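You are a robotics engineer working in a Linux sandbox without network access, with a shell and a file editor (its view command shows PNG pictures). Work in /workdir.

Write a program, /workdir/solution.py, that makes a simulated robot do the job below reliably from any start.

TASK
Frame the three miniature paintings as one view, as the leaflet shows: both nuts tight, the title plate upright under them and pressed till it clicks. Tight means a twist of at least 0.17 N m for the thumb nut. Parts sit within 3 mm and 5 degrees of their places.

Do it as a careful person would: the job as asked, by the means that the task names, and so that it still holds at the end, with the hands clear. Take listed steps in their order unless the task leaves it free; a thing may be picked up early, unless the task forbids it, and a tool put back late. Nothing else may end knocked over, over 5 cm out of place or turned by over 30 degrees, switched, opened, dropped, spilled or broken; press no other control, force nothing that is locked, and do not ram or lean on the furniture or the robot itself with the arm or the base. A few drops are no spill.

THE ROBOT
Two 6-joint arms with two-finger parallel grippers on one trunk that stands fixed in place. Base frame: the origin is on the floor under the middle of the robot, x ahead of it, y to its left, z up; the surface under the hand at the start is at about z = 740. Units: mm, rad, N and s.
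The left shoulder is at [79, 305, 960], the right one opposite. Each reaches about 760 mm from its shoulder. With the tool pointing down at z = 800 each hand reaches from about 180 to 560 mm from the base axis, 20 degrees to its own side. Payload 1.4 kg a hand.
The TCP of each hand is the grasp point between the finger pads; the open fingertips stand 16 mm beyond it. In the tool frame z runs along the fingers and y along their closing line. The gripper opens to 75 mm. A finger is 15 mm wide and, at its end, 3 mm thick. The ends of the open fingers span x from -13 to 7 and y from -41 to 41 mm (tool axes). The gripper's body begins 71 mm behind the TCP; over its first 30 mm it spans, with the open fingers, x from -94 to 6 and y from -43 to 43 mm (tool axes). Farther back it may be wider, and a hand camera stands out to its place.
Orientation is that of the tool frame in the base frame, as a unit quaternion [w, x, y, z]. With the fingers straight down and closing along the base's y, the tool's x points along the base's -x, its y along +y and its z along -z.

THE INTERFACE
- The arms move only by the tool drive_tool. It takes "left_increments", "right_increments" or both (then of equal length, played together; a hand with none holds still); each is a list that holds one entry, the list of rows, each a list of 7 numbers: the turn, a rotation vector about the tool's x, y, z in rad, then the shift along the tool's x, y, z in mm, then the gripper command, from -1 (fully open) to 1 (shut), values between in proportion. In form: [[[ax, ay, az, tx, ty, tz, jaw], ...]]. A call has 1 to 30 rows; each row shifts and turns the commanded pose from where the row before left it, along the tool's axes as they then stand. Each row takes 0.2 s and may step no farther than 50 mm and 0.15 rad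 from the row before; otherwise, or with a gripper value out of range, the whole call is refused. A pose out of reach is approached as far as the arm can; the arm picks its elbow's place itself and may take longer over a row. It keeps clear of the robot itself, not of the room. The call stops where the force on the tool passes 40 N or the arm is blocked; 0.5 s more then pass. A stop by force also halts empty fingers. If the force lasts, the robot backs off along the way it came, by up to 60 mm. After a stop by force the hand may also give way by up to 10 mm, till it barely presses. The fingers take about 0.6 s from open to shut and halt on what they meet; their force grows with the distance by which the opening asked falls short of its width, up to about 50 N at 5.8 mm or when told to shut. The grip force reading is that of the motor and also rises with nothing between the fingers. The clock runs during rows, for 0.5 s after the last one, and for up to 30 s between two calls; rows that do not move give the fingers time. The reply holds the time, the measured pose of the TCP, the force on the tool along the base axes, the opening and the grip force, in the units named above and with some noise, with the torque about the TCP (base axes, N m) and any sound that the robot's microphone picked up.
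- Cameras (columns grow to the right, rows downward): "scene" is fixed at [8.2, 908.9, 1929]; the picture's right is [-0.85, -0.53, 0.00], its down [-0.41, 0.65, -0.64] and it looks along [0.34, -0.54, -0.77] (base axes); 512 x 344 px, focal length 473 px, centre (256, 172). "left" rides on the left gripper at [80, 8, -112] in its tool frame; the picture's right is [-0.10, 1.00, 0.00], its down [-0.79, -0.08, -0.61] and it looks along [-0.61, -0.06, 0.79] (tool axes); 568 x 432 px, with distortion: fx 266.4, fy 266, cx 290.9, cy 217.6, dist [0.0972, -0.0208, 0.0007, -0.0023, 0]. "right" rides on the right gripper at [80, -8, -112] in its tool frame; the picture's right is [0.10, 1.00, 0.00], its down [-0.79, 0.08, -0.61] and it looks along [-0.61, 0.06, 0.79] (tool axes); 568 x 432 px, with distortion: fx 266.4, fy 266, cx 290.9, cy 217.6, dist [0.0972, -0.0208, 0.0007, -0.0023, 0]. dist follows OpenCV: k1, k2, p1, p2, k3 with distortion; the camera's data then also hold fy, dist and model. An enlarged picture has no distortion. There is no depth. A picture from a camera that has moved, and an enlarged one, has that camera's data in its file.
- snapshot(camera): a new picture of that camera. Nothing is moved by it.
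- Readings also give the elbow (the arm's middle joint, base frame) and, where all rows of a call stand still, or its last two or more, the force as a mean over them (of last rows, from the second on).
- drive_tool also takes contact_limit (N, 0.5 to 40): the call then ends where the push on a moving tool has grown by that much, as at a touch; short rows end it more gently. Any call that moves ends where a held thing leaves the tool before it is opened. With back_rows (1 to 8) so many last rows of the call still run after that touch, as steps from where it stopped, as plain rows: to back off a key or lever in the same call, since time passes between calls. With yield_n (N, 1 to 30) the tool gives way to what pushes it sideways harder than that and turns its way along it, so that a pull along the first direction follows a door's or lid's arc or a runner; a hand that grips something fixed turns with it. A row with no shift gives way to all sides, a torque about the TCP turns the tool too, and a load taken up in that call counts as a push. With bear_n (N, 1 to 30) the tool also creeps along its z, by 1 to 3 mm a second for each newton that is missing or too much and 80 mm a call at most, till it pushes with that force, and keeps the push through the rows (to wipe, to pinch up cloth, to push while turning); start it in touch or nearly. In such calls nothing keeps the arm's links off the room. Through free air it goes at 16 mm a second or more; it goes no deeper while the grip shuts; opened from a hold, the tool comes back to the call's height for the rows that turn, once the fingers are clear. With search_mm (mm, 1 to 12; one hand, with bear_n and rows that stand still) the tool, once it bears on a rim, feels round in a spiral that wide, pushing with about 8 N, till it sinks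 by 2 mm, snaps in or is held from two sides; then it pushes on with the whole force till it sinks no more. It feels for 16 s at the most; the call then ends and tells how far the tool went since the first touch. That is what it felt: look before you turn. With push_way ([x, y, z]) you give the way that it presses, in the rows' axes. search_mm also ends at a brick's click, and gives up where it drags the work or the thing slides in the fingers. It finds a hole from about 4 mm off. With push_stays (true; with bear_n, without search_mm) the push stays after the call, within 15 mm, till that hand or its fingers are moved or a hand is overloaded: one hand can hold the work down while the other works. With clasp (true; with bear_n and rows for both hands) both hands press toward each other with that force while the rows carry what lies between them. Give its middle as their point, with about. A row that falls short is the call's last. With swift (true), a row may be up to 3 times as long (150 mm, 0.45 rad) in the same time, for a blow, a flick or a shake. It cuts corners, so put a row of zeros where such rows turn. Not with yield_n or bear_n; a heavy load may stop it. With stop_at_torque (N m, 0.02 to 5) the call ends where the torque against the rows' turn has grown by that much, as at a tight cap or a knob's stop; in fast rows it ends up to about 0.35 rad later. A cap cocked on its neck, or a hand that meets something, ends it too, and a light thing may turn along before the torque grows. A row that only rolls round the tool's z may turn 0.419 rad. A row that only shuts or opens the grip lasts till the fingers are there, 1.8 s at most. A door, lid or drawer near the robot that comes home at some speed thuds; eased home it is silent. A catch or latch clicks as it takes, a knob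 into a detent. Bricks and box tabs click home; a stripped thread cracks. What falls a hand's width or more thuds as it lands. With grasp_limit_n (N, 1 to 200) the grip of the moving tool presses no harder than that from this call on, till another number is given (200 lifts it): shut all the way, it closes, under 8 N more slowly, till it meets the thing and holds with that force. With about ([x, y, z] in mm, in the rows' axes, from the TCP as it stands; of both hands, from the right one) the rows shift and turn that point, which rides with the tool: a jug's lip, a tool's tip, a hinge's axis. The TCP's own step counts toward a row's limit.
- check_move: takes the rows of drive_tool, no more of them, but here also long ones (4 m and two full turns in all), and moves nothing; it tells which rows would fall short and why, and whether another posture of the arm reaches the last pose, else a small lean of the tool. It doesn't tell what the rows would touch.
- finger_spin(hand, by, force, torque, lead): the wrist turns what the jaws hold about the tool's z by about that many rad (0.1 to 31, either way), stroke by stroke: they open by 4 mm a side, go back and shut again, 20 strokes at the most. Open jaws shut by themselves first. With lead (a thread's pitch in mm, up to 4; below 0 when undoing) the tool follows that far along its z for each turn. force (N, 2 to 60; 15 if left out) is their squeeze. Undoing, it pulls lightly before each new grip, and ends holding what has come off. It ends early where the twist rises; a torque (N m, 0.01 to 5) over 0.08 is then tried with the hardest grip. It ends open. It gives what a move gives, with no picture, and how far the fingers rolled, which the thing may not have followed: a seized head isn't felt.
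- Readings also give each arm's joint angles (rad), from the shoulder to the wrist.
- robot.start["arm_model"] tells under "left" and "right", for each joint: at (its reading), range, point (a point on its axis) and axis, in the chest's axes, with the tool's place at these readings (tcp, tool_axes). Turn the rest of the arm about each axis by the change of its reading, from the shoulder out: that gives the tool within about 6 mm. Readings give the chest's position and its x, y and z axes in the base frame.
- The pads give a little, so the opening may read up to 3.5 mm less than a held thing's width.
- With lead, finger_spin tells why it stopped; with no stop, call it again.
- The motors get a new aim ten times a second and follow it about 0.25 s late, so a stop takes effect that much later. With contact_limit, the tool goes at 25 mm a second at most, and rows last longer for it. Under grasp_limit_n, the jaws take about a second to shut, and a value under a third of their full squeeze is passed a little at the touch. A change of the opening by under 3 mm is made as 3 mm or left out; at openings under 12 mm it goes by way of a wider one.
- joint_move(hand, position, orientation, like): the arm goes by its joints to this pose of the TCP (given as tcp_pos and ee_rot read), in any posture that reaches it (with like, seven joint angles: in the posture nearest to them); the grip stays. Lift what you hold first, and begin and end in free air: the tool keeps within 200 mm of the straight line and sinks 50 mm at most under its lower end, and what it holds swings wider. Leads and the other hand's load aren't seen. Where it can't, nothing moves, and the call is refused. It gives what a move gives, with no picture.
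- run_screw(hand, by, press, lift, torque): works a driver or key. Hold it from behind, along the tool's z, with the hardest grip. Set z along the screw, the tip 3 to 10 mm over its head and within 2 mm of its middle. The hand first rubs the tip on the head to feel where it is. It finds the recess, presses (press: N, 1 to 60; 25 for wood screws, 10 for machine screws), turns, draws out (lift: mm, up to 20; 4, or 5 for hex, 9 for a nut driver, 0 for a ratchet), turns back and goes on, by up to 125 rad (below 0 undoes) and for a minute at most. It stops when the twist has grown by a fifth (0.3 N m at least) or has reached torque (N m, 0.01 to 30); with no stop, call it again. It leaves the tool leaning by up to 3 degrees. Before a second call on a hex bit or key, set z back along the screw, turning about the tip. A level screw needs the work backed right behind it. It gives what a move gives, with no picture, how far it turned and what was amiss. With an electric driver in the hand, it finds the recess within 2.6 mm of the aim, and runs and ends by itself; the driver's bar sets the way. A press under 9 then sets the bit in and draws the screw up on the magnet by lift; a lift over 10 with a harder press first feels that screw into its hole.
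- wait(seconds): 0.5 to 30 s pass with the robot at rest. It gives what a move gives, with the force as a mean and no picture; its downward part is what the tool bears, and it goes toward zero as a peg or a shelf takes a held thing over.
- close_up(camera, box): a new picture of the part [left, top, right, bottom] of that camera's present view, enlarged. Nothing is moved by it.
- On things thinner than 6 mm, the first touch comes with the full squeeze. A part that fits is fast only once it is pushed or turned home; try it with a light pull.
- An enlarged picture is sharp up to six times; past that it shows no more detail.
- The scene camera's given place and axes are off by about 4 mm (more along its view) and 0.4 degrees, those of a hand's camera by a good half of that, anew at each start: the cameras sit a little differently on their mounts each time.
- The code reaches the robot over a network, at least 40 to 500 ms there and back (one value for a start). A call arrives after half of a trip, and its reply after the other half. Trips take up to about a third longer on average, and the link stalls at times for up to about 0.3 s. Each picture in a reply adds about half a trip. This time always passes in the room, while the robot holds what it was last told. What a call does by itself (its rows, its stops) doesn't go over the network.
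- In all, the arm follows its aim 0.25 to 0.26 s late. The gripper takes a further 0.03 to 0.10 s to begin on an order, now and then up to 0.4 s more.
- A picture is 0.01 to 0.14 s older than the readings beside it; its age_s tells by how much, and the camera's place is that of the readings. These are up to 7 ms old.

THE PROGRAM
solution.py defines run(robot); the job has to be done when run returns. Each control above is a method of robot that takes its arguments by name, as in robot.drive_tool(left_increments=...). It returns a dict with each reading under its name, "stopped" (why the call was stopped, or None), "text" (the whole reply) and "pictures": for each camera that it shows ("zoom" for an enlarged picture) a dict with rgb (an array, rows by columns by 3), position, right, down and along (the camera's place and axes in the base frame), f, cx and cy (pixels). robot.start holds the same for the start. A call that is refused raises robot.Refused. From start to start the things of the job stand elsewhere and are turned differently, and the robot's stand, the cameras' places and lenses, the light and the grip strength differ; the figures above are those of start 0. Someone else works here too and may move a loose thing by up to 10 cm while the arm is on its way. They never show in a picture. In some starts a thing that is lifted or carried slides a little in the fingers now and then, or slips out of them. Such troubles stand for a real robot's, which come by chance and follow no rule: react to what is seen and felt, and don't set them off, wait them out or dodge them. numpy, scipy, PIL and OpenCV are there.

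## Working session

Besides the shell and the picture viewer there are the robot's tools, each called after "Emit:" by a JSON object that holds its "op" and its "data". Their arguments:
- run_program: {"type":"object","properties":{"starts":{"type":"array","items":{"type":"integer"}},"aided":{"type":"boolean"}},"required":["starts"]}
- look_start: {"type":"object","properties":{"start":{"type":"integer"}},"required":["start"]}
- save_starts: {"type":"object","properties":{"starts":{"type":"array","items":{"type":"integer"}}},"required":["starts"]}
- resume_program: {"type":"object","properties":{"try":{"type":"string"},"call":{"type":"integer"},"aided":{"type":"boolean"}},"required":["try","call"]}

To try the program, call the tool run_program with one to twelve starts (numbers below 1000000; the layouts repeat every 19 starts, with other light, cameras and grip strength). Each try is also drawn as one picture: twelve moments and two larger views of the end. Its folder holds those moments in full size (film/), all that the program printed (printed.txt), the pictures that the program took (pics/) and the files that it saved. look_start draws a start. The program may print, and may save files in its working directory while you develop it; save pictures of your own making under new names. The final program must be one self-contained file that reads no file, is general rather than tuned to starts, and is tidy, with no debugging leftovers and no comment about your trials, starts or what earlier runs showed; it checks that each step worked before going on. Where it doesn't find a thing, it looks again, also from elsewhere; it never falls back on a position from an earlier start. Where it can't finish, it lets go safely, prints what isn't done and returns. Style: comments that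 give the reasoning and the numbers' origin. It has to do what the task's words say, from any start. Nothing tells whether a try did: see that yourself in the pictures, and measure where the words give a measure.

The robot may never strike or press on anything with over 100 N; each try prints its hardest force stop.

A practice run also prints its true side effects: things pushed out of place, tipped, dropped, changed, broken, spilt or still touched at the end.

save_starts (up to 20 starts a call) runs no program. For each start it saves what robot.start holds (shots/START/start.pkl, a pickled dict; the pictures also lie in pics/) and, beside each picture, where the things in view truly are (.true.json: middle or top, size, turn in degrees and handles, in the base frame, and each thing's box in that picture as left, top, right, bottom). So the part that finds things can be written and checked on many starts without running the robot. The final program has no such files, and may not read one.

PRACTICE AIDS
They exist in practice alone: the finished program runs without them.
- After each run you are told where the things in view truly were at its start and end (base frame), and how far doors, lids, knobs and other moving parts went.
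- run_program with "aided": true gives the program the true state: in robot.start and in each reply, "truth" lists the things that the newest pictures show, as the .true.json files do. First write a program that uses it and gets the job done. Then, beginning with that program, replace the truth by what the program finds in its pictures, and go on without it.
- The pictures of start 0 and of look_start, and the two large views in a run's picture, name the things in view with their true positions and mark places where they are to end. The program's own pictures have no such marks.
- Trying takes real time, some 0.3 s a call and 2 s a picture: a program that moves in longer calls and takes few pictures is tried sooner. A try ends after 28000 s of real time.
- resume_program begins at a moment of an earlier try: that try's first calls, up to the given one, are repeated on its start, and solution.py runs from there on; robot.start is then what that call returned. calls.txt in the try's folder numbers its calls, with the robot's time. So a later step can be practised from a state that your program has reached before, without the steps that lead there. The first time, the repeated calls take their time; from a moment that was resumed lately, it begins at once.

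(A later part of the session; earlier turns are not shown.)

```bash
cd /workdir && cat src/a_math.py src/b_kin.py src/c_vision.py
```

```text
import itertools
import re
from collections import namedtuple

import cv2
import numpy as np
from scipy.spatial import ConvexHull
from scipy.spatial.transform import Rotation

# Units are mm, rad, N and s. Poses are 4x4 matrices; most helpers take stacks of them too.

DEG = np.pi / 180
GOLDEN_ANGLE = 137.5 * DEG  # its multiples never bunch up
UP = np.array([0.0, 0.0, 1.0])
DOWN = np.diag([-1.0, 1.0, -1.0, 1.0])  # the tool pointing down and closing along y


def shift(x=0.0, y=0.0, z=0.0):
    x, y, z = np.broadcast_arrays(x, y, z)
    T = np.tile(np.eye(4), x.shape + (1, 1))
    T[..., 0, 3], T[..., 1, 3], T[..., 2, 3] = x, y, z
    return T


def turn(axis, angle):
    """Rotation about axis 0 (x), 1 (y) or 2 (z)."""
    angle = np.asarray(angle, float)
    T = np.tile(np.eye(4), angle.shape + (1, 1))
    i, j = (axis + 1) % 3, (axis + 2) % 3
    T[..., i, i] = T[..., j, j] = np.cos(angle)
    T[..., j, i] = np.sin(angle)
    T[..., i, j] = -np.sin(angle)
    return T


def inv(T):
    out = np.array(T, float)
    out[..., :3, :3] = np.swapaxes(T[..., :3, :3], -1, -2)
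    out[..., :3, 3] = -np.einsum('...ji,...j->...i', T[..., :3, :3], T[..., :3, 3])
    return out


def apply(T, points):
    """Points (n, 3) moved by a pose, or by each of a stack of poses; or one point (3,)."""
    points = np.asarray(points, float)
    if points.ndim == 1:
        return T[..., :3, :3] @ points + T[..., :3, 3]
    return points @ np.swapaxes(T[..., :3, :3], -1, -2) + T[..., None, :3, 3]


def twist(d):
    """The pose of six numbers: a shift and a rotation vector."""
    d = np.asarray(d, float)
    T = shift(d[..., 0], d[..., 1], d[..., 2])
    T[..., :3, :3] = Rotation.from_rotvec(d[..., 3:]).as_matrix()
    return T


def untwist(T):
    return np.concatenate([T[..., :3, 3], Rotation.from_matrix(T[..., :3, :3]).as_rotvec()], -1)


def length(v):
    return np.linalg.norm(v, axis=-1)


def unit(v):
    return v / (length(v)[..., None] + 1e-12)


def wrap(angle):
    return (angle + np.pi) % (2 * np.pi) - np.pi


def heading(T):
    return np.arctan2(T[..., 1, 0], T[..., 0, 0])


def tilt(T):
    return np.arccos(np.clip(T[..., 2, 2], -1, 1))


def levelled(T):
    """A pose that is nearly flat on the table, laid quite flat on it."""
    return shift(z=-T[2, 3]) @ level_frame(T) if abs(T[2, 3]) < 4 and tilt(T) < 0.06 else T


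def level_frame(T):
    return shift(*T[:3, 3]) @ turn(2, heading(T))


def way_up(tool):
    """The steepest direction along the pads of a tool."""
    return unit(UP - tool[:3, 1] * tool[2, 1])


def slid(T, eye, point, rise):
    """T moved along the line of sight from an eye through a point, till it is higher by so much."""
    return shift(*(point - eye) * rise / (point - eye)[2]) @ T


def grid(*axes):
    """All combinations of the axes' values, as one flat array for each axis."""
    return [a.ravel() for a in np.meshgrid(*axes, indexing='ij')]
# ---------------------------------------------------------------------------------------------
# The arm's geometry. Link lengths and joint ranges are those of robot.start['arm_model'].
# Joints: base turn, shoulder, elbow, wrist pitch, wrist swing, roll.

UPPER_ARM = 264.0
FOREARM, FOREARM_BEND = np.hypot(245.0, 60.0), np.arctan2(60.0, 245.0)
STRETCH = UPPER_ARM + FOREARM
JOINT_AXES = (2, 1, 1, 1, 0, 2)
JOINT_LOW = np.array([-2.5, -1.53, 0.04, -1.53, -1.53, -2.055])
JOINT_HIGH = np.array([2.5, 2.05, 3.05, 1.53, 1.53, 2.055])
LINKS = [np.eye(4), shift(20), shift(z=UPPER_ARM) @ turn(1, -np.pi / 2),
         shift(245, 0, 60) @ turn(1, -np.pi / 2), shift(z=-74), np.eye(4)]
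FLANGE = shift(-44, 0, -166.3) @ DOWN
STIFFNESS = np.array([80, 80, 80, 10, 10, 10])  # N m to the rad, from how far the joints trail under load
# Rough link masses (joint, centre, kg) of such an arm; they only give the sag its pattern.
MASSES = [(1, (0, 0, 132), 1.47), (2, (122, 0, 55), 0.98), (3, (0, 0, -55), 0.47),
          (4, (0, 0, -30), 0.4), (5, (-10, 0, -80), 0.8)]


def joint_frames(q):
    frames, T = [], np.eye(4)
    for j in range(6):
        T = T @ LINKS[j] @ turn(JOINT_AXES[j], q[..., j])
        frames.append(T)
    return frames


def forward(q):
    """The tool's pose from the foot of the arm."""
    return joint_frames(q)[-1] @ FLANGE


def inverse(T):
    """Joint angles for tool poses from the foot of the arm, and the stretch left (mm)."""
    R = T[..., :3, :3]
    wrist = T[..., :3, 3] - 44 * R[..., 0] - 166.3 * R[..., 2]
    base = np.arctan2(wrist[..., 1], wrist[..., 0])
    local = turn(2, -base) @ T
    swing = np.arcsin(np.clip(local[..., 1, 2], -1, 1))
    pitch = np.arctan2(local[..., 0, 2], -local[..., 2, 2])
    roll = heading(turn(0, -swing) @ turn(1, pitch) @ local @ DOWN)
    out = length(wrist[..., :2]) - 20 - 74 * np.sin(pitch)
    up = wrist[..., 2] + 74 * np.cos(pitch)
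    far = np.hypot(out, up)
    d = np.clip(far, 20, STRETCH - 1e-6)
    rise = np.arccos((UPPER_ARM ** 2 + d * d - FOREARM ** 2) / (2 * UPPER_ARM * d))
    bend = np.arccos((UPPER_ARM ** 2 + FOREARM ** 2 - d * d) / (2 * UPPER_ARM * FOREARM))
    shoulder = np.pi / 2 - np.arctan2(up, out) - rise
    elbow = np.pi - bend + FOREARM_BEND
    q = np.stack([base, shoulder, elbow, np.pi - pitch - shoulder - elbow, swing, roll], -1)
    return q, STRETCH - far


def force_torques(q, point, force):
    """The joint torques (N m) with which a point of the tool exerts a force."""
    place = apply(forward(q), point)
    return np.array([np.cross(T[:3, axis], place - T[:3, 3]) @ force for T, axis in zip(joint_frames(q), JOINT_AXES)]) / 1000


def weight_torques(q):
    """The torque (N m) that the arm's own weight puts on each joint."""
    frames, torques = joint_frames(q), np.zeros(q.shape)
    for link, centre, mass in MASSES:
        place = apply(frames[link], centre)
        for j in range(1, link + 1):
            lever, axis = place - frames[j][..., :3, 3], frames[j][..., :3, JOINT_AXES[j]]
            torques[..., j] += 9.81e-3 * mass * (lever[..., 0] * axis[..., 1] - lever[..., 1] * axis[..., 0])
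    return torques
# ---------------------------------------------------------------------------------------------
# Seeing. A thing is a union of convex solids. Its pose is found by laying the edges that it
# should show over the picture and sliding them onto the colour steps that are there.

# Typical colours in even light. Only the direction of a step between two of them is used, in
# log-chroma, which a camera's colour cast and exposure leave alone. None: colour not foreseeable.
PAINTS = dict(table=(112, 160, 135), wood=(228, 197, 145), card=(208, 205, 197), rail=(130, 80, 60),
              brass=(160, 130, 35), steel=(170, 175, 185), white=(235, 235, 235), yellow=(245, 210, 60),
              blue=(50, 110, 210), green=(50, 160, 65), sky=None, hole=None, mirror=None, finger=None)
PAINT = {name: i for i, name in enumerate(PAINTS)}
CHROMA = unit(np.array([[1, -1, 0], [0.5, 0.5, -1]])).T


def log_colour(rgb):
    return np.log(np.asarray(rgb, np.float32) + 20)  # the offset keeps the grain of dark pixels small


def shear(rgb):
    """Log-chroma (u, v). v runs from blue to yellow; u from green to red, sheared so that sun and shade share it."""
    return log_colour(rgb) @ (CHROMA @ [[1, 0], [-0.3, 1]]).astype(np.float32)


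TINT = np.array([log_colour(c) @ CHROMA if c else (np.nan, np.nan) for c in PAINTS.values()])
WARM = [PAINT[name] for name in ('wood', 'card', 'rail')]  # these never look as green as the table


class Solid:
    """The convex hull of some points. Each edge is kept with the normals of its two faces."""

    def __init__(self, points, paint):
        points = np.array(points, float)
        hull = ConvexHull(points)
        self.paint, self.volume = paint, hull.volume
        self.points = points[hull.vertices]
        self.planes = hull.equations[np.unique(hull.equations.round(4) + 0.0, axis=0, return_index=True)[1]]
        self.middle = (points.min(0) + points.max(0)) / 2
        self.radius = length(points - self.middle).max()
        found = []
        for i, (corners, beside) in enumerate(zip(hull.simplices, hull.neighbors)):
            for k in range(3):
                a, b = hull.equations[i, :3], hull.equations[beside[k], :3]
                if beside[k] > i and a @ b < 0.9999:
                    found.append([points[corners[k - 1]], points[corners[k - 2]], a, b])
        self.edges = np.array(found).reshape(-1, 4, 3)


def box(x, y, size, low, high, paint, bevel=0.0):
    levels = (low, 0), (high - bevel, 0), (high, bevel)
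    return Solid([(x + i * (size[0] / 2 - b), y + j * (size[1] / 2 - b), z)
                  for z, b in levels for i in (-1, 1) for j in (-1, 1)], paint)


def peg(x, y, widths, levels, paint, sides=16):
    """A round solid that has these widths, or this one, at these heights."""
    radii = np.broadcast_to(widths, len(levels)) / (1 + np.cos(np.pi / sides))  # the polygon's mean radius is the circle's
    return Solid([(x + r * np.cos(a), y + r * np.sin(a), z)
                  for r, z in zip(radii, levels) for a in np.arange(sides) * 2 * np.pi / sides], paint)


def block(low, high):
    """A box to keep clear of: its pose and half its size."""
    return shift(*np.add(low, high) / 2), np.subtract(high, low) / 2


class Shape:
    def __init__(self, solids, blocks=None):
        self.solids = solids
        self.blocks = blocks or [block(s.points.min(0), s.points.max(0)) for s in solids if np.ptp(s.points[:, 2]) > 2]
        self.edges = np.concatenate([s.edges for s in solids])
        self.points = np.concatenate([s.points for s in solids])
        self.centre = np.average([s.middle for s in solids], 0, [s.volume for s in solids])
        self.low, self.high = self.points.min(0), self.points.max(0)
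        self.corners = np.array(list(itertools.product(*zip(self.low, self.high))))


def cast(rays, bodies):
    """Distance, paint, normal and body number of what unit rays from the origin hit first.
    Behind all bodies lies the table."""
    n = len(rays)
    distance, paint = np.full(n, 1e6), np.full(n, PAINT['table'])
    normal, body = np.zeros((n, 3)), np.full(n, -1)
    for number, (shape, T) in enumerate(bodies):
        origin, ways = inv(T)[:3, 3], rays @ T[:3, :3]
        for solid in shape.solids:
            to = solid.middle - origin
            i = np.flatnonzero(to @ to - (ways @ to) ** 2 < solid.radius ** 2)
            if not len(i):
                continue
            rate = ways[i] @ solid.planes[:, :3].T + 1e-12
            t = -(solid.planes[:, :3] @ origin + solid.planes[:, 3]) / rate
            entries = np.where(rate < 0, t, -1e9)
            face, entry = entries.argmax(1), entries.max(1)
            hit = (entry < np.where(rate > 0, t, 1e9).min(1)) & (entry > 0) & (entry < distance[i])
            i = i[hit]
            distance[i], paint[i], body[i] = entry[hit], PAINT[solid.paint], number
            normal[i] = solid.planes[face[hit], :3] @ T[:3, :3].T
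    return distance, paint, normal, body


class View:
    """A picture, the pose of its camera, and a mask of what the gripper hides."""

    def __init__(self, picture, arm=None):
        self.picture, self.arm = picture, arm
        rgb = np.asarray(picture['rgb'])
        self.height, self.width = rgb.shape[:2]
        self.f = picture['f']
        self.image = cv2.GaussianBlur(rgb.astype(np.float32), (0, 0), 0.7)
        self.free = np.ones(rgb.shape[:2], np.float32)
        # In the sun, colours burn out channel by channel, at a level that differs between pictures.
        self.white = np.maximum(np.percentile(self.image[::3, ::3], 99.7, axis=(0, 1)), 205) - 10
        self.burnt = cv2.dilate((self.image > self.white).any(-1).astype(np.float32), np.ones((5, 5)))
        u, _, v = np.linalg.svd(np.array([picture[k] for k in ('right', 'down', 'along')], float).T)
        self.pose = shift(*picture['position'])
        self.pose[:3, :3] = u @ v

    def pixels(self, points):
        """Where points given in the camera's frame lie in the picture."""
        p, z = self.picture, np.maximum(points[..., 2], 1.0)
        x, y = points[..., 0] / z, points[..., 1] / z
        if p.get('dist') is not None:
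            k1, k2, p1, p2, k3 = p['dist']
            r = np.minimum(x * x + y * y, 2.5)  # the lens model folds back beyond the picture's corners
            g = 1 + r * (k1 + r * (k2 + r * k3))
            x, y = x * g + 2 * p1 * x * y + p2 * (r + 2 * x * x), y * g + p1 * (r + 2 * y * y) + 2 * p2 * x * y
        return np.stack([p['cx'] + p['f'] * x, p['cy'] + p.get('fy', p['f']) * y], -1) - 0.5

    def project(self, points):
        return self.pixels(apply(inv(self.pose), points))

    def sample(self, uv, image=None):
        """Values at a table (rows, columns, 2) of pixel places; 0 outside the picture."""
        uv = np.clip(uv, -9, 9999).astype(np.float32)
        return cv2.remap(self.image if image is None else image, uv[..., 0], uv[..., 1], cv2.INTER_LINEAR)

    def shows(self, uv):
        if not uv.size:
            return np.zeros(uv.shape[:-1], bool)
        return self.sample(np.atleast_3d(uv.T).T if uv.ndim < 3 else uv, self.free).reshape(uv.shape[:-1]) > 0.99

    def hide(self, hulls, margin):
        """Masks convex hulls given in the camera's frame, with a margin in pixels."""
        mask = np.zeros(self.free.shape, np.uint8)
        for points in hulls:
            points = (points[:, None] + points).reshape(-1, 3) / 2  # midpoints follow the lens's bend
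            uv = np.clip(self.pixels(points[points[:, 2] > 15]), -9000, 9000)
            if len(uv):
                cv2.fillConvexPoly(mask, cv2.convexHull(uv.astype(np.int32)), 1)
        self.free[cv2.distanceTransform(1 - mask, cv2.DIST_L2, 3) <= margin] = 0


class Outline:
    """Points, some `gap` pixels apart, on the edges that a shape shows among other bodies."""

    def __init__(self, view, shape, T, others, gap):
        bodies = [(s, inv(view.pose) @ M) for s, M in [(shape, T), *others]]
        M = bodies[0][1]
        a, b = apply(M, shape.edges[:, 0]), apply(M, shape.edges[:, 1])
        n1, n2 = shape.edges[:, 2] @ M[:3, :3].T, shape.edges[:, 3] @ M[:3, :3].T
        seen1, seen2 = (a * n1).sum(1) < 0, (a * n2).sum(1) < 0
        keep = (seen1 ^ seen2) | (seen1 & seen2 & ((n1 * n2).sum(1) < 0.5))  # silhouettes and sharp creases
        a, b = a[keep], b[keep]
        nearest = np.maximum(np.minimum(a[:, 2], b[:, 2]), 90)
        counts = np.clip(np.ceil(2 * length(b - a) * view.f / nearest / gap), 1, 600).astype(int)
        edge = np.repeat(np.arange(len(a)), counts)
        step = (b - a)[edge] / counts[edge, None]
        X = a[edge] + step * (np.arange(len(edge)) - (np.cumsum(counts) - counts)[edge] + 0.5)[:, None]
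        uv, along = view.pixels(X), view.pixels(X + step / 2) - view.pixels(X - step / 2)
        run = np.cumsum(np.minimum(length(along) / gap * np.where(counts[edge] > 2, 1, 1.5), 1))
        keep = (np.diff(np.floor(run), prepend=0) > 0) & (X[:, 2] > 20)
        keep[keep] = view.shows(uv[keep])
        X, uv, along, step = X[keep], uv[keep], unit(along[keep]), step[keep]
        across = np.stack([-along[:, 1], along[:, 0]], 1)

        # Two rays, just either side of each point, tell if it is in sight and what meets there.
        ray, far, spread = unit(X), length(X), 1.2 / view.f
        side = unit(np.cross(ray, step))
        side *= spread * np.sign(((view.pixels(X + side) - uv) * across).sum(1))[:, None]
        (da, db), (pa, pb), (na, nb), (ba, bb) = (
            np.split(v, 2) for v in cast(unit(np.concatenate([ray + side, ray - side])), bodies))
        slack = 6 * spread * far + 0.3
        own = ((ba == 0) & (abs(da - far) < slack)) | ((bb == 0) & (abs(db - far) < slack))
        marked = (pa != pb) | ((na * nb).sum(1) < 0.6) | (abs(da - db) > 2 * slack + 2)
        horizon = ((pa == PAINT['sky']) | (pb == PAINT['sky'])) & (ba == bb) & ((na * nb).sum(1) > 0.6)  # not straight
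        keep = own & marked & ~horizon & (np.minimum(da, db) > far - slack)
        self.view, self.gap = view, gap
        self.points, self.uv, self.across = apply(inv(M), X[keep]), uv[keep], across[keep]
        # The steps in colour that are due: as they are, and with one side or the other burnt out to white.
        (ta, wa), (tb, wb) = ((TINT[p], TINT[p] * (p == PAINT['rail'])[:, None]) for p in (pa[keep], pb[keep]))
        tints = np.nan_to_num([ta - tb, wa - tb, ta - wb]) * (pa != pb)[keep, None]
        self.tints = (unit(tints) * (length(tints) > 0.12)[..., None]).astype(np.float32)
        on_table = (pa == PAINT['table']) | (pb == PAINT['table'])
        self.warm_side = (on_table * (1 * np.isin(pa, WARM) - np.isin(pb, WARM)))[keep]
        self.on_hole = ((pa == PAINT['hole']) | (pb == PAINT['hole']))[keep]
        self.weight = np.where(pa == pb, 0.4, 1.0)[keep]  # mere shading is the weaker witness
        if keep.any():  # and glare on both sides of an edge is next to none
            sides = view.sample(self.uv[:, None] + self.across[:, None] * np.c_[[-2.5, 2.5]])
            self.weight[((sides > view.white).sum(-1) > 1).all(1)] *= 0.2

    def response(self, a, b, burnt, which=slice(None)):
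        """How much the step from colours b to colours a (points, tries, 3) is the one foreseen."""
        step = log_colour(a) - log_colour(b)
        light, colour = step.mean(-1), step @ CHROMA.astype(np.float32)
        plain, a_white, b_white = self.tints[:, which, None]
        tints = np.stack(np.broadcast_arrays(plain, np.where(light[..., None] > 0, a_white, b_white)))
        along = (colour * tints).sum(-1)
        # A step in brightness alone, as at a shadow's edge, counts little where a colour step is due.
        r = np.where(tints.any(-1), np.maximum(along + np.minimum(0.35 * abs(light), 0.03 + abs(along)), 0),
                     0.6 * np.hypot(light, length(colour)))
        return np.maximum(r[0], r[1] * burnt)

    def steps(self, reach):
        """Offsets and strengths (0..1) of the five best colour steps across each point."""
        offsets = np.arange(-reach - 1, reach + 2.0)
        line = self.uv[:, None] + offsets[:, None] * self.across[:, None]
        aside = self.across[:, None, ::-1] * [1, -1] * self.gap / 3
        colours = sum(self.view.sample(line + k * aside) for k in (-1, 0, 1)) / 3
        free = self.view.shows(line)
        burnt = self.view.sample(line[:, 1:-1], self.view.burnt)
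        r = self.response(colours[:, 2:], colours[:, :-2], burnt) * (free[:, 2:] & free[:, :-2])
        before, here, after = r[:, :-2], r[:, 1:-1], r[:, 2:]
        strength = np.where((here >= before) & (here > after), here, 0)
        if self.view.arm.table_green is not None:  # a shadow's edge or a plank's joint has the table on both sides
            warmth = np.clip((shear(colours)[..., 0] - self.view.arm.table_green) / 0.06, 0.1, 1)
            side = self.warm_side[:, None]
            strength *= np.where(side > 0, warmth[:, 4:], np.where(side < 0, warmth[:, :-4], 1))
        strength = np.maximum(strength - 0.7 * np.median(r, axis=1, keepdims=True), 0)  # less the grain
        place = offsets[2:-2] + 0.5 * (before - after) / np.minimum(before - 2 * here + after, -1e-9)
        best = np.argsort(-strength, 1)[:, :5]
        place, s = np.take_along_axis(place, best, 1), np.take_along_axis(strength, best, 1)
        return place, s * s / (s * s + 0.05 ** 2) * np.sqrt(np.minimum(s / 0.3, 1))

    def jacobian(self, T, pivot):
        """Pixels that each point moves across its edge for a twist of the pivot frame."""
        small = np.array([1e-2] * 3 + [1e-4] * 3)
        moved = inv(self.view.pose) @ pivot @ twist(np.vstack([np.zeros(6), np.diag(small)])) @ inv(pivot) @ T
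        uv = self.view.pixels(apply(moved, self.points))
        return ((uv[1:] - uv[0]) * self.across).sum(-1).T / small


class Fit:
    """pose; score, the share of the foreseen edges that are there; support, their number;
    info, the information that they give on a twist of the pivot frame; hits, how well each is there."""

    def __init__(self, pose, score=0.0, support=0.0, info=None, outlines=(), hits=()):
        self.pose, self.score, self.support, self.info = pose, score, support, info
        self.outlines, self.hits = outlines, hits

    @property
    def merit(self):
        """Like the score where a shape fills a picture, which takes some 150 points, and less where it hides.
        Holes count threefold: little else tells a nut's top from its underside."""
        weight = np.concatenate([[]] + [o.weight * (1 + 2 * o.on_hole) for o in self.outlines])
        return np.dot(weight, self.hits) / np.sqrt(150 * max(weight.sum(), 1))


def refine(views, shape, T, spread, others=(), pivot=None, start=None, reaches=(12, 6, 3), gap=6):
    """The pose near T that fits best. spread: how far it may be off along the pivot's six axes."""
    pivot = T if pivot is None else pivot
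    prior = np.diag(np.asarray(spread, float) ** -2)
    pose = T if start is None else start
    for reach in reaches:
        outlines = [o for o in (Outline(v, shape, pose, others, gap) for v in views) if len(o.uv)]
        if not outlines:
            return Fit(pose)
        so_far = untwist(inv(pivot) @ pose @ inv(T) @ pivot)
        frame = pivot @ twist(so_far)
        J = np.concatenate([o.jacobian(pose, frame) for o in outlines])
        weight = np.concatenate([o.weight for o in outlines])
        place, strength = (np.concatenate(v) for v in zip(*[o.steps(reach + 3) for o in outlines]))
        d = np.zeros(6)
        # Each point is drawn to the steps near it; "near" narrows as the fit settles.
        for near in np.geomspace(reach / 2, max(reach / 6, 0.6), 6):
            off = place - (J @ d)[:, None]
            pull = strength * np.exp(-0.5 * (off / near) ** 2)
            total = pull.sum(1)
            weighted = J.T * (weight * total / (total + 0.08) / (2 * near) ** 2)
            info = weighted @ J
            d += np.linalg.solve(info + prior, weighted @ ((pull * off).sum(1) / (total + 1e-9)) - prior @ (so_far + d))
        pose = frame @ twist(d) @ inv(frame) @ pose
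    hits = (strength * np.exp(-0.5 * (place - (J @ d)[:, None]) ** 2)).max(1)
    return Fit(pose, weight @ hits / weight.sum(), weight @ hits, info, outlines, hits)


def search(view, shape, T, offsets, others=(), pivot=None, keep=3, blur=2.0):
    """The few best, and clearly different, of the poses T moved by twists of the pivot."""
    pivot = T if pivot is None else pivot
    outline = Outline(view, shape, T, others, 10)
    if len(outline.uv) < 5:
        return []
    some = np.linspace(0, len(outline.uv) - 1, min(140, len(outline.uv))).astype(int)
    image = cv2.GaussianBlur(view.image, (0, 0), 0.7 * blur)
    poses = pivot @ twist(offsets) @ inv(pivot) @ T
    across, scores, marks = outline.across[some, None] * blur, [], []
    for batch in np.array_split(poses, len(poses) // 2000 + 1):
        uv = view.pixels(apply(inv(view.pose) @ batch, outline.points[some])).swapaxes(0, 1)
        a, b = uv + across, uv - across
        r = outline.response(view.sample(a, image), view.sample(b, image), view.sample(uv, view.burnt), some)
        r *= view.shows(a) & view.shows(b)
        scores.append(outline.weight[some] @ (r / (r + 0.1)))
        marks.append(uv[::len(uv) // 8 + 1])
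    scores, marks, best = np.concatenate(scores), np.concatenate(marks, 1), []
    while len(best) < keep and scores.max() > 0:
        k = scores.argmax()
        best.append(poses[k])
        scores[length(marks - marks[:, k:k + 1]).mean(0) < 3 * blur] = 0
    return best


def planar(reach, step, angles=(0.0,)):
    """Twists that cover a square of the xy plane, each with the given turns about z."""
    side = np.arange(-reach, reach + 1e-6, step)
    x, y, angle = grid(side, side, angles)
    return np.stack([x, y, 0 * x, 0 * x, 0 * x, angle], -1)
```

```bash
cd /workdir && cat src/d_shapes.py src/e_arm.py
```

```text
# ---------------------------------------------------------------------------------------------
# The things, as measured in close pictures. Each has its origin in the middle of its underside.

# The board's x runs from the left painting to the right one, its y from the title to the sky.
BOARD_TOP, SEAT = 14.0, 14.8  # the board's edge, and the level at which parts lie on it
STUD_X, STUD_TOP, DOWEL_Y, DOWEL_TOP = 140.0, 47.6, 54.0, 37.0
BLOCK_X, BLOCK_TOP = 76.0, 22.3


def board_shape():
    solids = [box(0, 0, (341.7, 169.9), 0, 5.7, 'wood', 0.5), box(0, 0, (302, 130), 5.7, BOARD_TOP, 'card')]
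    solids += [box(k * BLOCK_X, 0, (49.2, 29.2), BOARD_TOP, BLOCK_TOP, 'wood', 1.5) for k in (-1, 0, 1)]
    for i in (-1, 1):
        solids.append(peg(i * STUD_X, 0, (5.4, 5.4, 3.4), (BOARD_TOP, STUD_TOP - 2, STUD_TOP), 'brass'))
        for j in (-1, 1):
            solids += [peg(i * STUD_X, j * DOWEL_Y, (7.6, 7.6, 5.4), (BOARD_TOP, DOWEL_TOP - 2.5, DOWEL_TOP), 'wood'),
                       box(i * 159.3, j * 58.2, (15.6, 46), 5.7, 12.3, 'wood', 0.5),
                       box(i * 136.3, j * 73.3, (30, 15.6), 5.7, 12.3, 'wood', 0.5),
                       peg(i * 159, j * 73, 6, (12.3, 12.8), 'steel')]
    return Shape(solids, [block((-171, -85, 0), (171, 85, BOARD_TOP))] +
                 [block(s.points.min(0), s.points.max(0)) for s in solids if s.points[:, 2].max() > BOARD_TOP])


BOARD = board_shape()

RAIL_WIDTH, RAIL_HEIGHT, LAP = 22.0, 20.0, 10.0


def hole(x, width, *levels):
    """The mouths of a hole: in a top face at the first level, and in an underside at the second."""
    return [peg(x, 0, width, (z - 0.5 * k, z + 0.05 * k), 'hole') for z, k in zip(levels, (1, -1))]


def long_rail(marked):
    solids = [box(0, 0, (302, RAIL_WIDTH), 0, LAP, 'rail'), box(0, 0, (258, RAIL_WIDTH), LAP, RAIL_HEIGHT, 'rail')]
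    solids += hole(-STUD_X, 9, LAP, 0) + hole(STUD_X, 9, LAP, 0)
    if marked:
        solids += [box(0, 0, (24, 15), 19.5, RAIL_HEIGHT + 0.1, 'white')] + hole(-17, 5, RAIL_HEIGHT) + hole(17, 5, RAIL_HEIGHT)
    return Shape(solids)


PLAIN_RAIL, MARKED_RAIL = long_rail(False), long_rail(True)
SHORT_RAIL = Shape([box(0, 0, (130, RAIL_WIDTH), LAP, RAIL_HEIGHT, 'rail'), box(0, 0, (86, RAIL_WIDTH), 0, LAP, 'rail')] +
                   hole(0, 6.8, RAIL_HEIGHT, 0) + hole(-DOWEL_Y, 9, RAIL_HEIGHT, LAP) + hole(DOWEL_Y, 9, RAIL_HEIGHT, LAP))
# The green painting's sky has the table's hue, so only brightness marks its edges.
PAINTINGS = {paint: Shape([box(0, 0, (70, 50), 0, 16, paint)] + [box(0, 18, (70, 14), 15.9, 16.05, 'sky')] * (paint == 'green'))
             for paint in ('yellow', 'blue', 'green')}
NUT = Shape([peg(0, 0, (21.9, 23, 23, 21.8), (4, 5.3, 12.2, 13.95), 'brass', 24), peg(0, 0, 14, (0.04, 4), 'brass', 24)] +
            [peg(0, 0, width, levels, 'mirror', 24) for width, levels in ((21.8, (13, 14)), (21.8, (3.95, 5)), (13.9, (0, 1)))] +
            hole(0, 6.7, 14, 0))
THREAD, PITCH = 6.0, 1.0  # a nut drops onto its stud until it is this far from the rail
# The plate shares its rest's frame, so that its pins end 10 mm over its origin.
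REST = Shape([box(0, 0, (70, 40), 0, 4.3, 'wood', 0.5), box(0, 0, (54, 10.8), 4.3, 16, 'wood', 0.5)])
PLATE = Shape([box(0, 0, (47.9, 14.8), 16, 20, 'brass')] + [peg(x, 0, 4, (10, 16), 'brass') for x in (-17, 17)])
PLATE_ON_REST = Shape(REST.solids + PLATE.solids[:1])

# What the faces show, as on the leaflet, in a few brush strokes: colour, width, x and y of both ends.
# Each comes with half the size of the face's plain middle, and with its ground colour.
WHITE, RED, LEAVES, BARK, INK = (175, 170, 170), (140, 45, 35), (25, 65, 35), (65, 50, 30), (70, 65, 55)
MOTIFS = dict(
    # A pale sky, the sun, a house, its roof, a corner of the sea.
    yellow=((33, 23), (165, 130, 20), [((155, 150, 85), 30, -35, 20.5, 35, 19), (WHITE, 11, -16.5, 14.5, -16.5, 14.5),
                                       (WHITE, 9, 4, -1, 11, -1), (RED, 4, 3, 5, 13, 5), (RED, 5, 8, 6.5, 8, 6.5),
                                       ((40, 90, 180), 5, 32, 2, 35, -2)]),
    # The sky, a boat's sails and hull, the two shores.
    blue=((33, 23), (30, 70, 150), [((100, 140, 185), 30, -45, 19, 45, 19), (WHITE, 4, -4, -6, -2.5, 9),
                                    (WHITE, 5, 3, -6, -1.5, 4), (RED, 4, -5, -11, 5, -11),
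                                    ((165, 150, 30), 8, -37, -9, -29, -25), ((30, 100, 40), 8, 38, -6, 27, -25)]),
    # The sky and three trees.
    green=((33, 23), (35, 110, 45), [((115, 160, 125), 30, -45, 19, 45, 19), (LEAVES, 20, -17.5, 7, -17.5, 7),
                                     (LEAVES, 18, 1.5, 9, 1.5, 9), (LEAVES, 26, 20, 5, 20, 5), (BARK, 3, -17.5, -4, -17.5, -9),
                                     (BARK, 2, 1.5, -1, 1.5, -5), (BARK, 3, 20.5, -9, 20.5, -16)]),
    # The thick strokes of THE BAY.
    plate=((20, 5), (160, 130, 35), [(INK, 1, *ends) for ends in (
        (-15.2, -2.5, -15.2, 2.5), (-17, 2.5, -13.4, 2.5), (-11, -2.5, -11, 2.5), (-7.2, -2.5, -7.2, 2.5), (-4.5, -2.5, -4.5, 2.5),
        (2.8, -2.5, 2.8, 2.5), (5.6, 2, 6, -2), (10, 2.2, 12, -2.5), (13.3, 2.5, 15, -0.3), (15, -0.3, 15, -2.5))]))

# The leaflet stands like a tent; its origin is in the middle of its front foot.
LEAFLET = Shape([Solid([(i * 211.5, y, z) for i in (-1, 1) for y, z in ((0, 0), (0, 2), (149, 262), (200, 0))], 'card')],
                [(turn(0, -30 * DEG) @ shift(0, 85, 151), np.array([215, 88, 154]))])
# The shelf that carries the arms, in the base frame, with the room around it that the robot keeps free.
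SHELF = Shape([box(-22, 0, (420, 900), 822, 925, 'steel')] + [box(59, y, (130, 130), 905, 1010, 'steel') for y in (-305, 305)])

# A finger's sections from its tip back, in the tool's frame: z, x from, x to, y from, y to
# (y from the pad's face outward).
FINGER = [(16, -4.7, 7.2, 0, 2.85), (-6, -29.9, 7, 1.75, 6.9), (-45, -66.1, 7, 4.6, 33.2), (-64, -92, 7, 4.6, 33.2)]


def finger_hulls(opening):
    """Three hulls for each finger, the two tips first."""
    return [np.array([(x, side * (opening / 2 + y), z) for z, back, front, inner, outer in FINGER[k:k + 2]
                      for x in (back, front) for y in (inner, outer)])
            for k in range(len(FINGER) - 1) for side in (-1, 1)]


PAD = shift(1, 0, 10)  # the middle of the pads' ends, which do the gripping
GRIPPER_BODY = np.array(list(itertools.product((-94, 7), (-66, 66), (-59, -112))), float)
# ---------------------------------------------------------------------------------------------
# An arm, with a model of how its readings differ from the truth. The world frame is the
# board's: its origin on the table under the board's middle, x to the right, y away from the robot.

TABLE_HEIGHT = 740.0
OFFSETS, SAG, FOOT, MOUNT = slice(0, 6), slice(6, 12), slice(12, 18), slice(18, 24)
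# Expected size of the errors. The joints' zero points are off, most at the wrist; joints sag
# (rad per N m); the foot's place is free, as the board defines the frame; the camera sits off.
ERROR_MEAN = np.r_[np.zeros(6), np.array([0, 0.03, 0.03, 0.3, 0.55, 0]) * DEG, np.zeros(12)]
ERROR_SPREAD = np.r_[np.array([0.3, 0.8, 0.8, 3, 3, 3]) * DEG, np.array([1e-3, 0.06, 0.06, 0.25, 0.3, 1e-3]) * DEG,
                     50, 50, 25, 0.3 * DEG, 0.9 * DEG, 5 * DEG, 2.4, 2.4, 2.4, [0.25 * DEG] * 3]
UNEXPLAINED = np.diag([0.5] * 3 + [0.12 * DEG] * 3) ** 2  # what such a model leaves over, at the tool


class Arm:
    def __init__(self, robot, name):
        self.robot, self.name = robot, name
        start = robot.start
        model = start['arm_model'][name]
        chest = np.array(start['chest position']).round()
        self.foot = shift(*(chest + np.r_[model['point'][0][:2], model['point'][1][2]]))
        self.outward = np.sign(self.foot[1, 3])
        self.heard_snap = False
        self.take(start)
        self.aim = self.foot @ forward(self.q)  # the commanded pose, from which the rows count
        self.jaw = 75.0
        self.bias = np.zeros(6)  # what the joints are told beyond their aim, against friction and sag
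        self.load = None  # the thing in the fingers and the grasp, as last seen
        self.taken = None  # the grasp as it was at first: with the thing squared by the pads, and without
        self.table_green = None  # the table's hue in this arm's camera
        self.mount = inv(self.aim) @ View(start['pictures'][name]).pose
        self.forget()
        self.lens = self.view(start['pictures'][name])  # the plain view, with the open fingers masked
        self.parked = False

    # ----- readings and the error model

    def forget(self):
        self.stand = turn(2, np.pi / 2) @ shift(-500, 0, -TABLE_HEIGHT) @ self.foot  # until the board is found
        self.errors = ERROR_MEAN.copy()
        self.prior_mean, self.prior_info = ERROR_MEAN.copy(), np.diag(ERROR_SPREAD ** -2)
        self.sightings = []

    def take(self, reply):
        a, s = reply[self.name + '_joint angles'], -self.outward
        self.q = np.array([s * a[0], a[1], a[3], a[4], s * (np.pi / 2 - a[5]), -s * a[6]])
        self.opening = reply[self.name + '_opening']
        self.reply = reply
        self.heard_snap |= bool(re.search('heard.*(snap|click)', reply.get('text', '')))

    def tool_at(self, q, errors=None):
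        e = self.errors if errors is None else errors
        return self.stand @ twist(e[FOOT]) @ forward(q + e[OFFSETS] + e[SAG] * weight_torques(q))

    def camera_in_tool(self, errors=None):
        return twist((self.errors if errors is None else errors)[MOUNT]) @ self.mount

    @property
    def pose(self):
        return self.tool_at(self.q)

    @property
    def base(self):
        return self.stand @ twist(self.errors[FOOT])

    def joints(self, T):
        """The readings at which the tool is truly at T, or as near as the joints allow."""
        true = inverse(inv(self.base) @ T)[0]
        q = true - self.errors[OFFSETS] - self.errors[SAG] * weight_torques(true)
        q[..., 2] = np.maximum(q[..., 2], FOREARM_BEND + 0.03)  # a straight elbow is singular
        return np.clip(q, JOINT_LOW, JOINT_HIGH)

    def room(self, T):
        """How far poses are from the arm's limits: mm of stretch, a degree of a joint counting as 2."""
        q, stretch = inverse(inv(self.base) @ T)
        margin = np.minimum(*[np.minimum(v - JOINT_LOW, JOINT_HIGH - v) for v in (q, q - self.errors[OFFSETS])])
        return np.minimum(stretch, 2 * margin.min(-1) / DEG)

    def learn(self, view, fit, pivot):
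        """Takes in a fit of the board, which truly lies at the origin, and refits the model."""
        info = np.linalg.inv(np.linalg.inv(fit.info + 1e-4 * np.eye(6)) + UNEXPLAINED)
        self.sightings.append((view.q, inv(fit.pose) @ view.pose, inv(view.pose) @ pivot, np.linalg.cholesky(info)))
        q, cameras, pivots, roots = (np.array(v) for v in zip(*self.sightings))

        def misfit(e):
            off = untwist(inv(cameras @ pivots) @ self.tool_at(q, e) @ self.camera_in_tool(e) @ pivots)
            return np.einsum('nij,ni->nj', roots, off)

        for turn_number in range(4):
            r = misfit(self.errors)
            J = np.stack([misfit(self.errors + d) - r for d in np.diag(ERROR_SPREAD * 1e-4)], -1) / (ERROR_SPREAD * 1e-4)
            # From the second round on, a sighting that disagrees with the rest counts for little.
            trust = 1 / (1 + (turn_number > 0) * (r * r).sum(1) / 30)
            self.errors = self.errors - np.linalg.solve(
                np.einsum('n,nia,nib->ab', trust, J, J) + self.prior_info,
                np.einsum('n,nia,ni->a', trust, J, r) + self.prior_info @ (self.errors - self.prior_mean))
        self.misfit = length(misfit(self.errors))

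    def fit_fingers(self, view):
        """Measures how the camera sits on the gripper from where the open fingers show."""
        fingers, tool = Shape([Solid(h, 'finger') for h in finger_hulls(view.opening)[:4]]), self.tool_at(view.q)
        fits = [refine([view], fingers, tool, ERROR_SPREAD[MOUNT], start=guess, reaches=(10, 6, 4, 3))
                for guess in search(view, fingers, tool, planar(9, 0.5), keep=2, blur=3)]
        fit = max(fits, key=lambda f: f.score, default=Fit(tool))
        show_fit(fit, 'fingers')  #dev
        if fit.score < 0.25:
            return False
        self.errors[MOUNT] = self.prior_mean[MOUNT] = untwist(inv(fit.pose) @ tool)
        known = np.linalg.inv(fit.info + self.prior_info[MOUNT, MOUNT]) + np.diag([0.4] * 3 + [0] * 3) ** 2
        self.prior_info[MOUNT, MOUNT] = np.linalg.inv(known)
        return True

    # ----- pictures

    def place(self, view):
        view.pose = self.tool_at(view.q) @ self.camera_in_tool()
        return view

    def view(self, picture, masked=True):
        view = View(picture, self)
        self.q = view.q = inverse(inv(self.foot) @ view.pose @ inv(self.mount))[0]
        view.opening = self.opening
        if masked:
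            to_camera = inv(self.camera_in_tool())
            view.hide([apply(to_camera, h) for h in finger_hulls(self.opening) + [GRIPPER_BODY]], 2 + view.f / 90)
        note_view(view)  #dev
        return self.place(view)

    def snapshot(self):
        return self.view(self.robot.snapshot(camera=self.name)['pictures'][self.name])

    def close_up(self, points, most=4.0, masked=True):
        """An enlarged picture of the part of the view that holds these points."""
        size = np.array([self.lens.width, self.lens.height], float)
        uv = np.clip(self.lens.pixels(apply(inv(self.pose @ self.camera_in_tool()), points)), 0, size)
        half = size / 2 * np.clip(((np.ptp(uv, axis=0) + 24) / size).max(), 1 / most, 0.8)
        middle = np.clip((uv.min(0) + uv.max(0)) / 2, half, size - half)
        reply = self.robot.close_up(camera=self.name, box=np.r_[middle - half, middle + half].tolist())
        return self.view(reply['pictures']['zoom'], masked)

    # ----- motion

    def send(self, aims, jaws=None, **options):
        """Drives through commanded poses, one to a row. Returns why it stopped early, or None."""
        jaws = np.full(len(aims), self.jaw) if jaws is None else jaws
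        self.parked = False
        aims = np.concatenate([[self.aim], aims])
        steps = untwist(inv(aims[:-1]) @ aims[1:])
        size = np.maximum(length(steps[:, :3]) / 49, length(steps[:, 3:]) / 0.147)  # in a row's limits
        counts = (size / (3 if options.get('swift') else 1) + 1).astype(int)
        aims = np.concatenate([a @ twist(np.arange(1, n + 1)[:, None] / n * step) for a, step, n in zip(aims, steps, counts)])
        jaws = np.repeat(jaws, counts)
        for i in range(0, len(aims), 30):
            part = aims[i:i + 30]
            steps = untwist(inv(np.concatenate([[self.aim], part[:-1]])) @ part)
            rows = np.c_[steps[:, 3:], steps[:, :3], 1 - np.clip(jaws[i:i + 30], 0, 75) / 37.5]
            self.take(self.robot.drive_tool(**{self.name + '_increments': [rows.tolist()]}, **options))
            self.aim, self.jaw = part[-1], jaws[i:i + 30][-1]
            note_call(self, rows, options)  #dev
            short = re.search(r'out of reach.*short by ([\d.]+) mm', self.reply['text'])
            trouble = self.reply['stopped'] or (short and float(short[1]) > 4 and short[0])
            if trouble:  # the next rows then count from where the arm got to
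                self.aim, self.bias = self.foot @ forward(self.q), np.zeros(6)
                return trouble
        return None

    def follow(self, path, speed=40.0, jaw=None, rest=0, **options):
        """Drives through a list of joint readings, `speed` mm a row at most, easing in and out."""
        path = np.vstack([inverse(inv(self.foot) @ self.aim)[0], path])
        path = np.vstack([np.linspace(a, b, int(abs(b - a).max() / 0.03) + 1, endpoint=False)
                          for a, b in zip(path, path[1:])] + [path[-1]])
        poses = forward(path)
        steps = untwist(inv(poses[:-1]) @ poses[1:])
        # 350 mm to the radian keeps a row's turn under the limit of 0.15 rad at any speed used.
        way = np.r_[0, np.cumsum(np.maximum(length(steps[:, :3]), 350 * length(steps[:, 3:])) + 1e-9)]
        count = int(way[-1] / speed + 0.999) + 2 * (way[-1] > speed)
        pace = np.minimum(np.minimum(np.arange(count) + 1, count - np.arange(count)), 3) if count else np.ones(1)
        marks = np.r_[np.cumsum(pace) / pace.sum() * way[-1], [way[-1]] * rest]
        aims = self.foot @ forward(np.stack([np.interp(marks, way, v) for v in path.T], -1))
        return self.send(aims, None if jaw is None else np.full(len(aims), float(jaw)), **options)

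    @property
    def target(self):
        """The true pose that the arm was last sent to."""
        return self.tool_at(inverse(inv(self.foot) @ self.aim)[0] - self.bias)

    def within_reach(self, T):
        """Poses that are too far out, drawn in toward the arm's foot."""
        for _ in range(2):
            short = np.maximum(3 - inverse(inv(self.base) @ T)[1], 0)
            way = unit((self.base[:3, 3] - T[..., :3, 3]) * [1, 1, 0]) * short[..., None]
            T = shift(way[..., 0], way[..., 1]) @ T
        return T

    def glide(self, *poses, speed=12.0, **options):
        """Moves in straight lines through true poses."""
        path = [a @ twist(np.linspace(0, 1, 9)[1:, None] * untwist(inv(a) @ b)) for a, b in zip((self.target,) + poses, poses)]
        return self.follow(self.joints(np.concatenate(path)) + self.bias, speed, **options)

    def steer(self, poses, **options):
        """Drives through true poses, one to a row."""
        return self.send(self.foot @ forward(self.joints(poses.reshape(-1, 4, 4)) + self.bias), **options)

    def miss(self, T, points):
        """How far points of the tool are from where they are at T: the most sideways, and each in height."""
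        off = apply(self.pose, points) - apply(T, points)
        return length(off[:, :2]).max(), off[:, 2]

    def height(self, T):
        """How much higher the pads are than at T."""
        return self.miss(T, [PAD[:3, 3]])[1][0]

    def miss_by(self, change):
        return length((forward(self.q + change) - forward(self.q))[:3, 3])

    def arrive(self, T, within, points=((0, 0, 10),), tries=4):
        """Comes down to T until these points of the tool are within so much, sideways and in height.
        Joints stick and then jump, so small nudges do not work. Coming down anew each time, they
        trail alike each time, and a further descent has none of them to turn round."""
        for attempt in range(tries):
            if self.glide(shift(z=10) @ T, T, speed=5):
                return False
            aside, up = self.miss(T, points)
            say('arrive', (apply(self.pose, points) - apply(T, points)).mean(0), '%.1f' % aside)  #dev
            if aside < within[0] and abs(up.mean()) < within[1]:
                return True
            if attempt + 1 < tries:
                self.bias = self.bias + (0.7 if attempt else 1) * (self.joints(T) - self.q)
                self.bias /= max(abs(self.bias).max() / (6 * DEG), self.miss_by(self.bias) / 14, 1)  # in case it is blocked
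        return False

    def push(self, T, force, point=(0, 0, 10), sway=0.0):
        """Pushes straight down with a point of a tool that is held up at T. Merely aiming lower
        would push outward, too, by half as much and more, and that jams.
        With a sway (mm) the hand circles and turns to and fro meanwhile, to feel for an opening.
        The soft arm drags a part along only while it presses lightly, so the push grows from nothing."""
        q = self.joints(T)
        lean = force_torques(q, point, self.base[:3, :3].T @ -UP * force) / STIFFNESS
        path = [q + lean / 2]
        if sway:
            angle, pads = np.arange(26) * 2 * np.pi / 7, shift(*apply(T, point))
            circle = shift(sway * np.cos(angle), sway * np.sin(angle)) @ pads @ turn(2, sway / 200 * np.sin(1.4 * angle)) @ inv(pads) @ T
            path = self.joints(circle) + np.linspace(0, 1, len(angle))[:, None] * lean
        return self.send(self.foot @ forward(np.vstack([path, q + lean, q + lean]) + self.bias))

    def relax(self):
        """Stops pushing, so that the hand stays where it is when it lets go."""
        self.follow([self.q + self.bias / 2])

    def grip(self, opening, **options):
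        """Opens or shuts the fingers; a row that does only this lasts until they are there."""
        self.send(self.aim[None], np.array([float(opening)]), **options)
```

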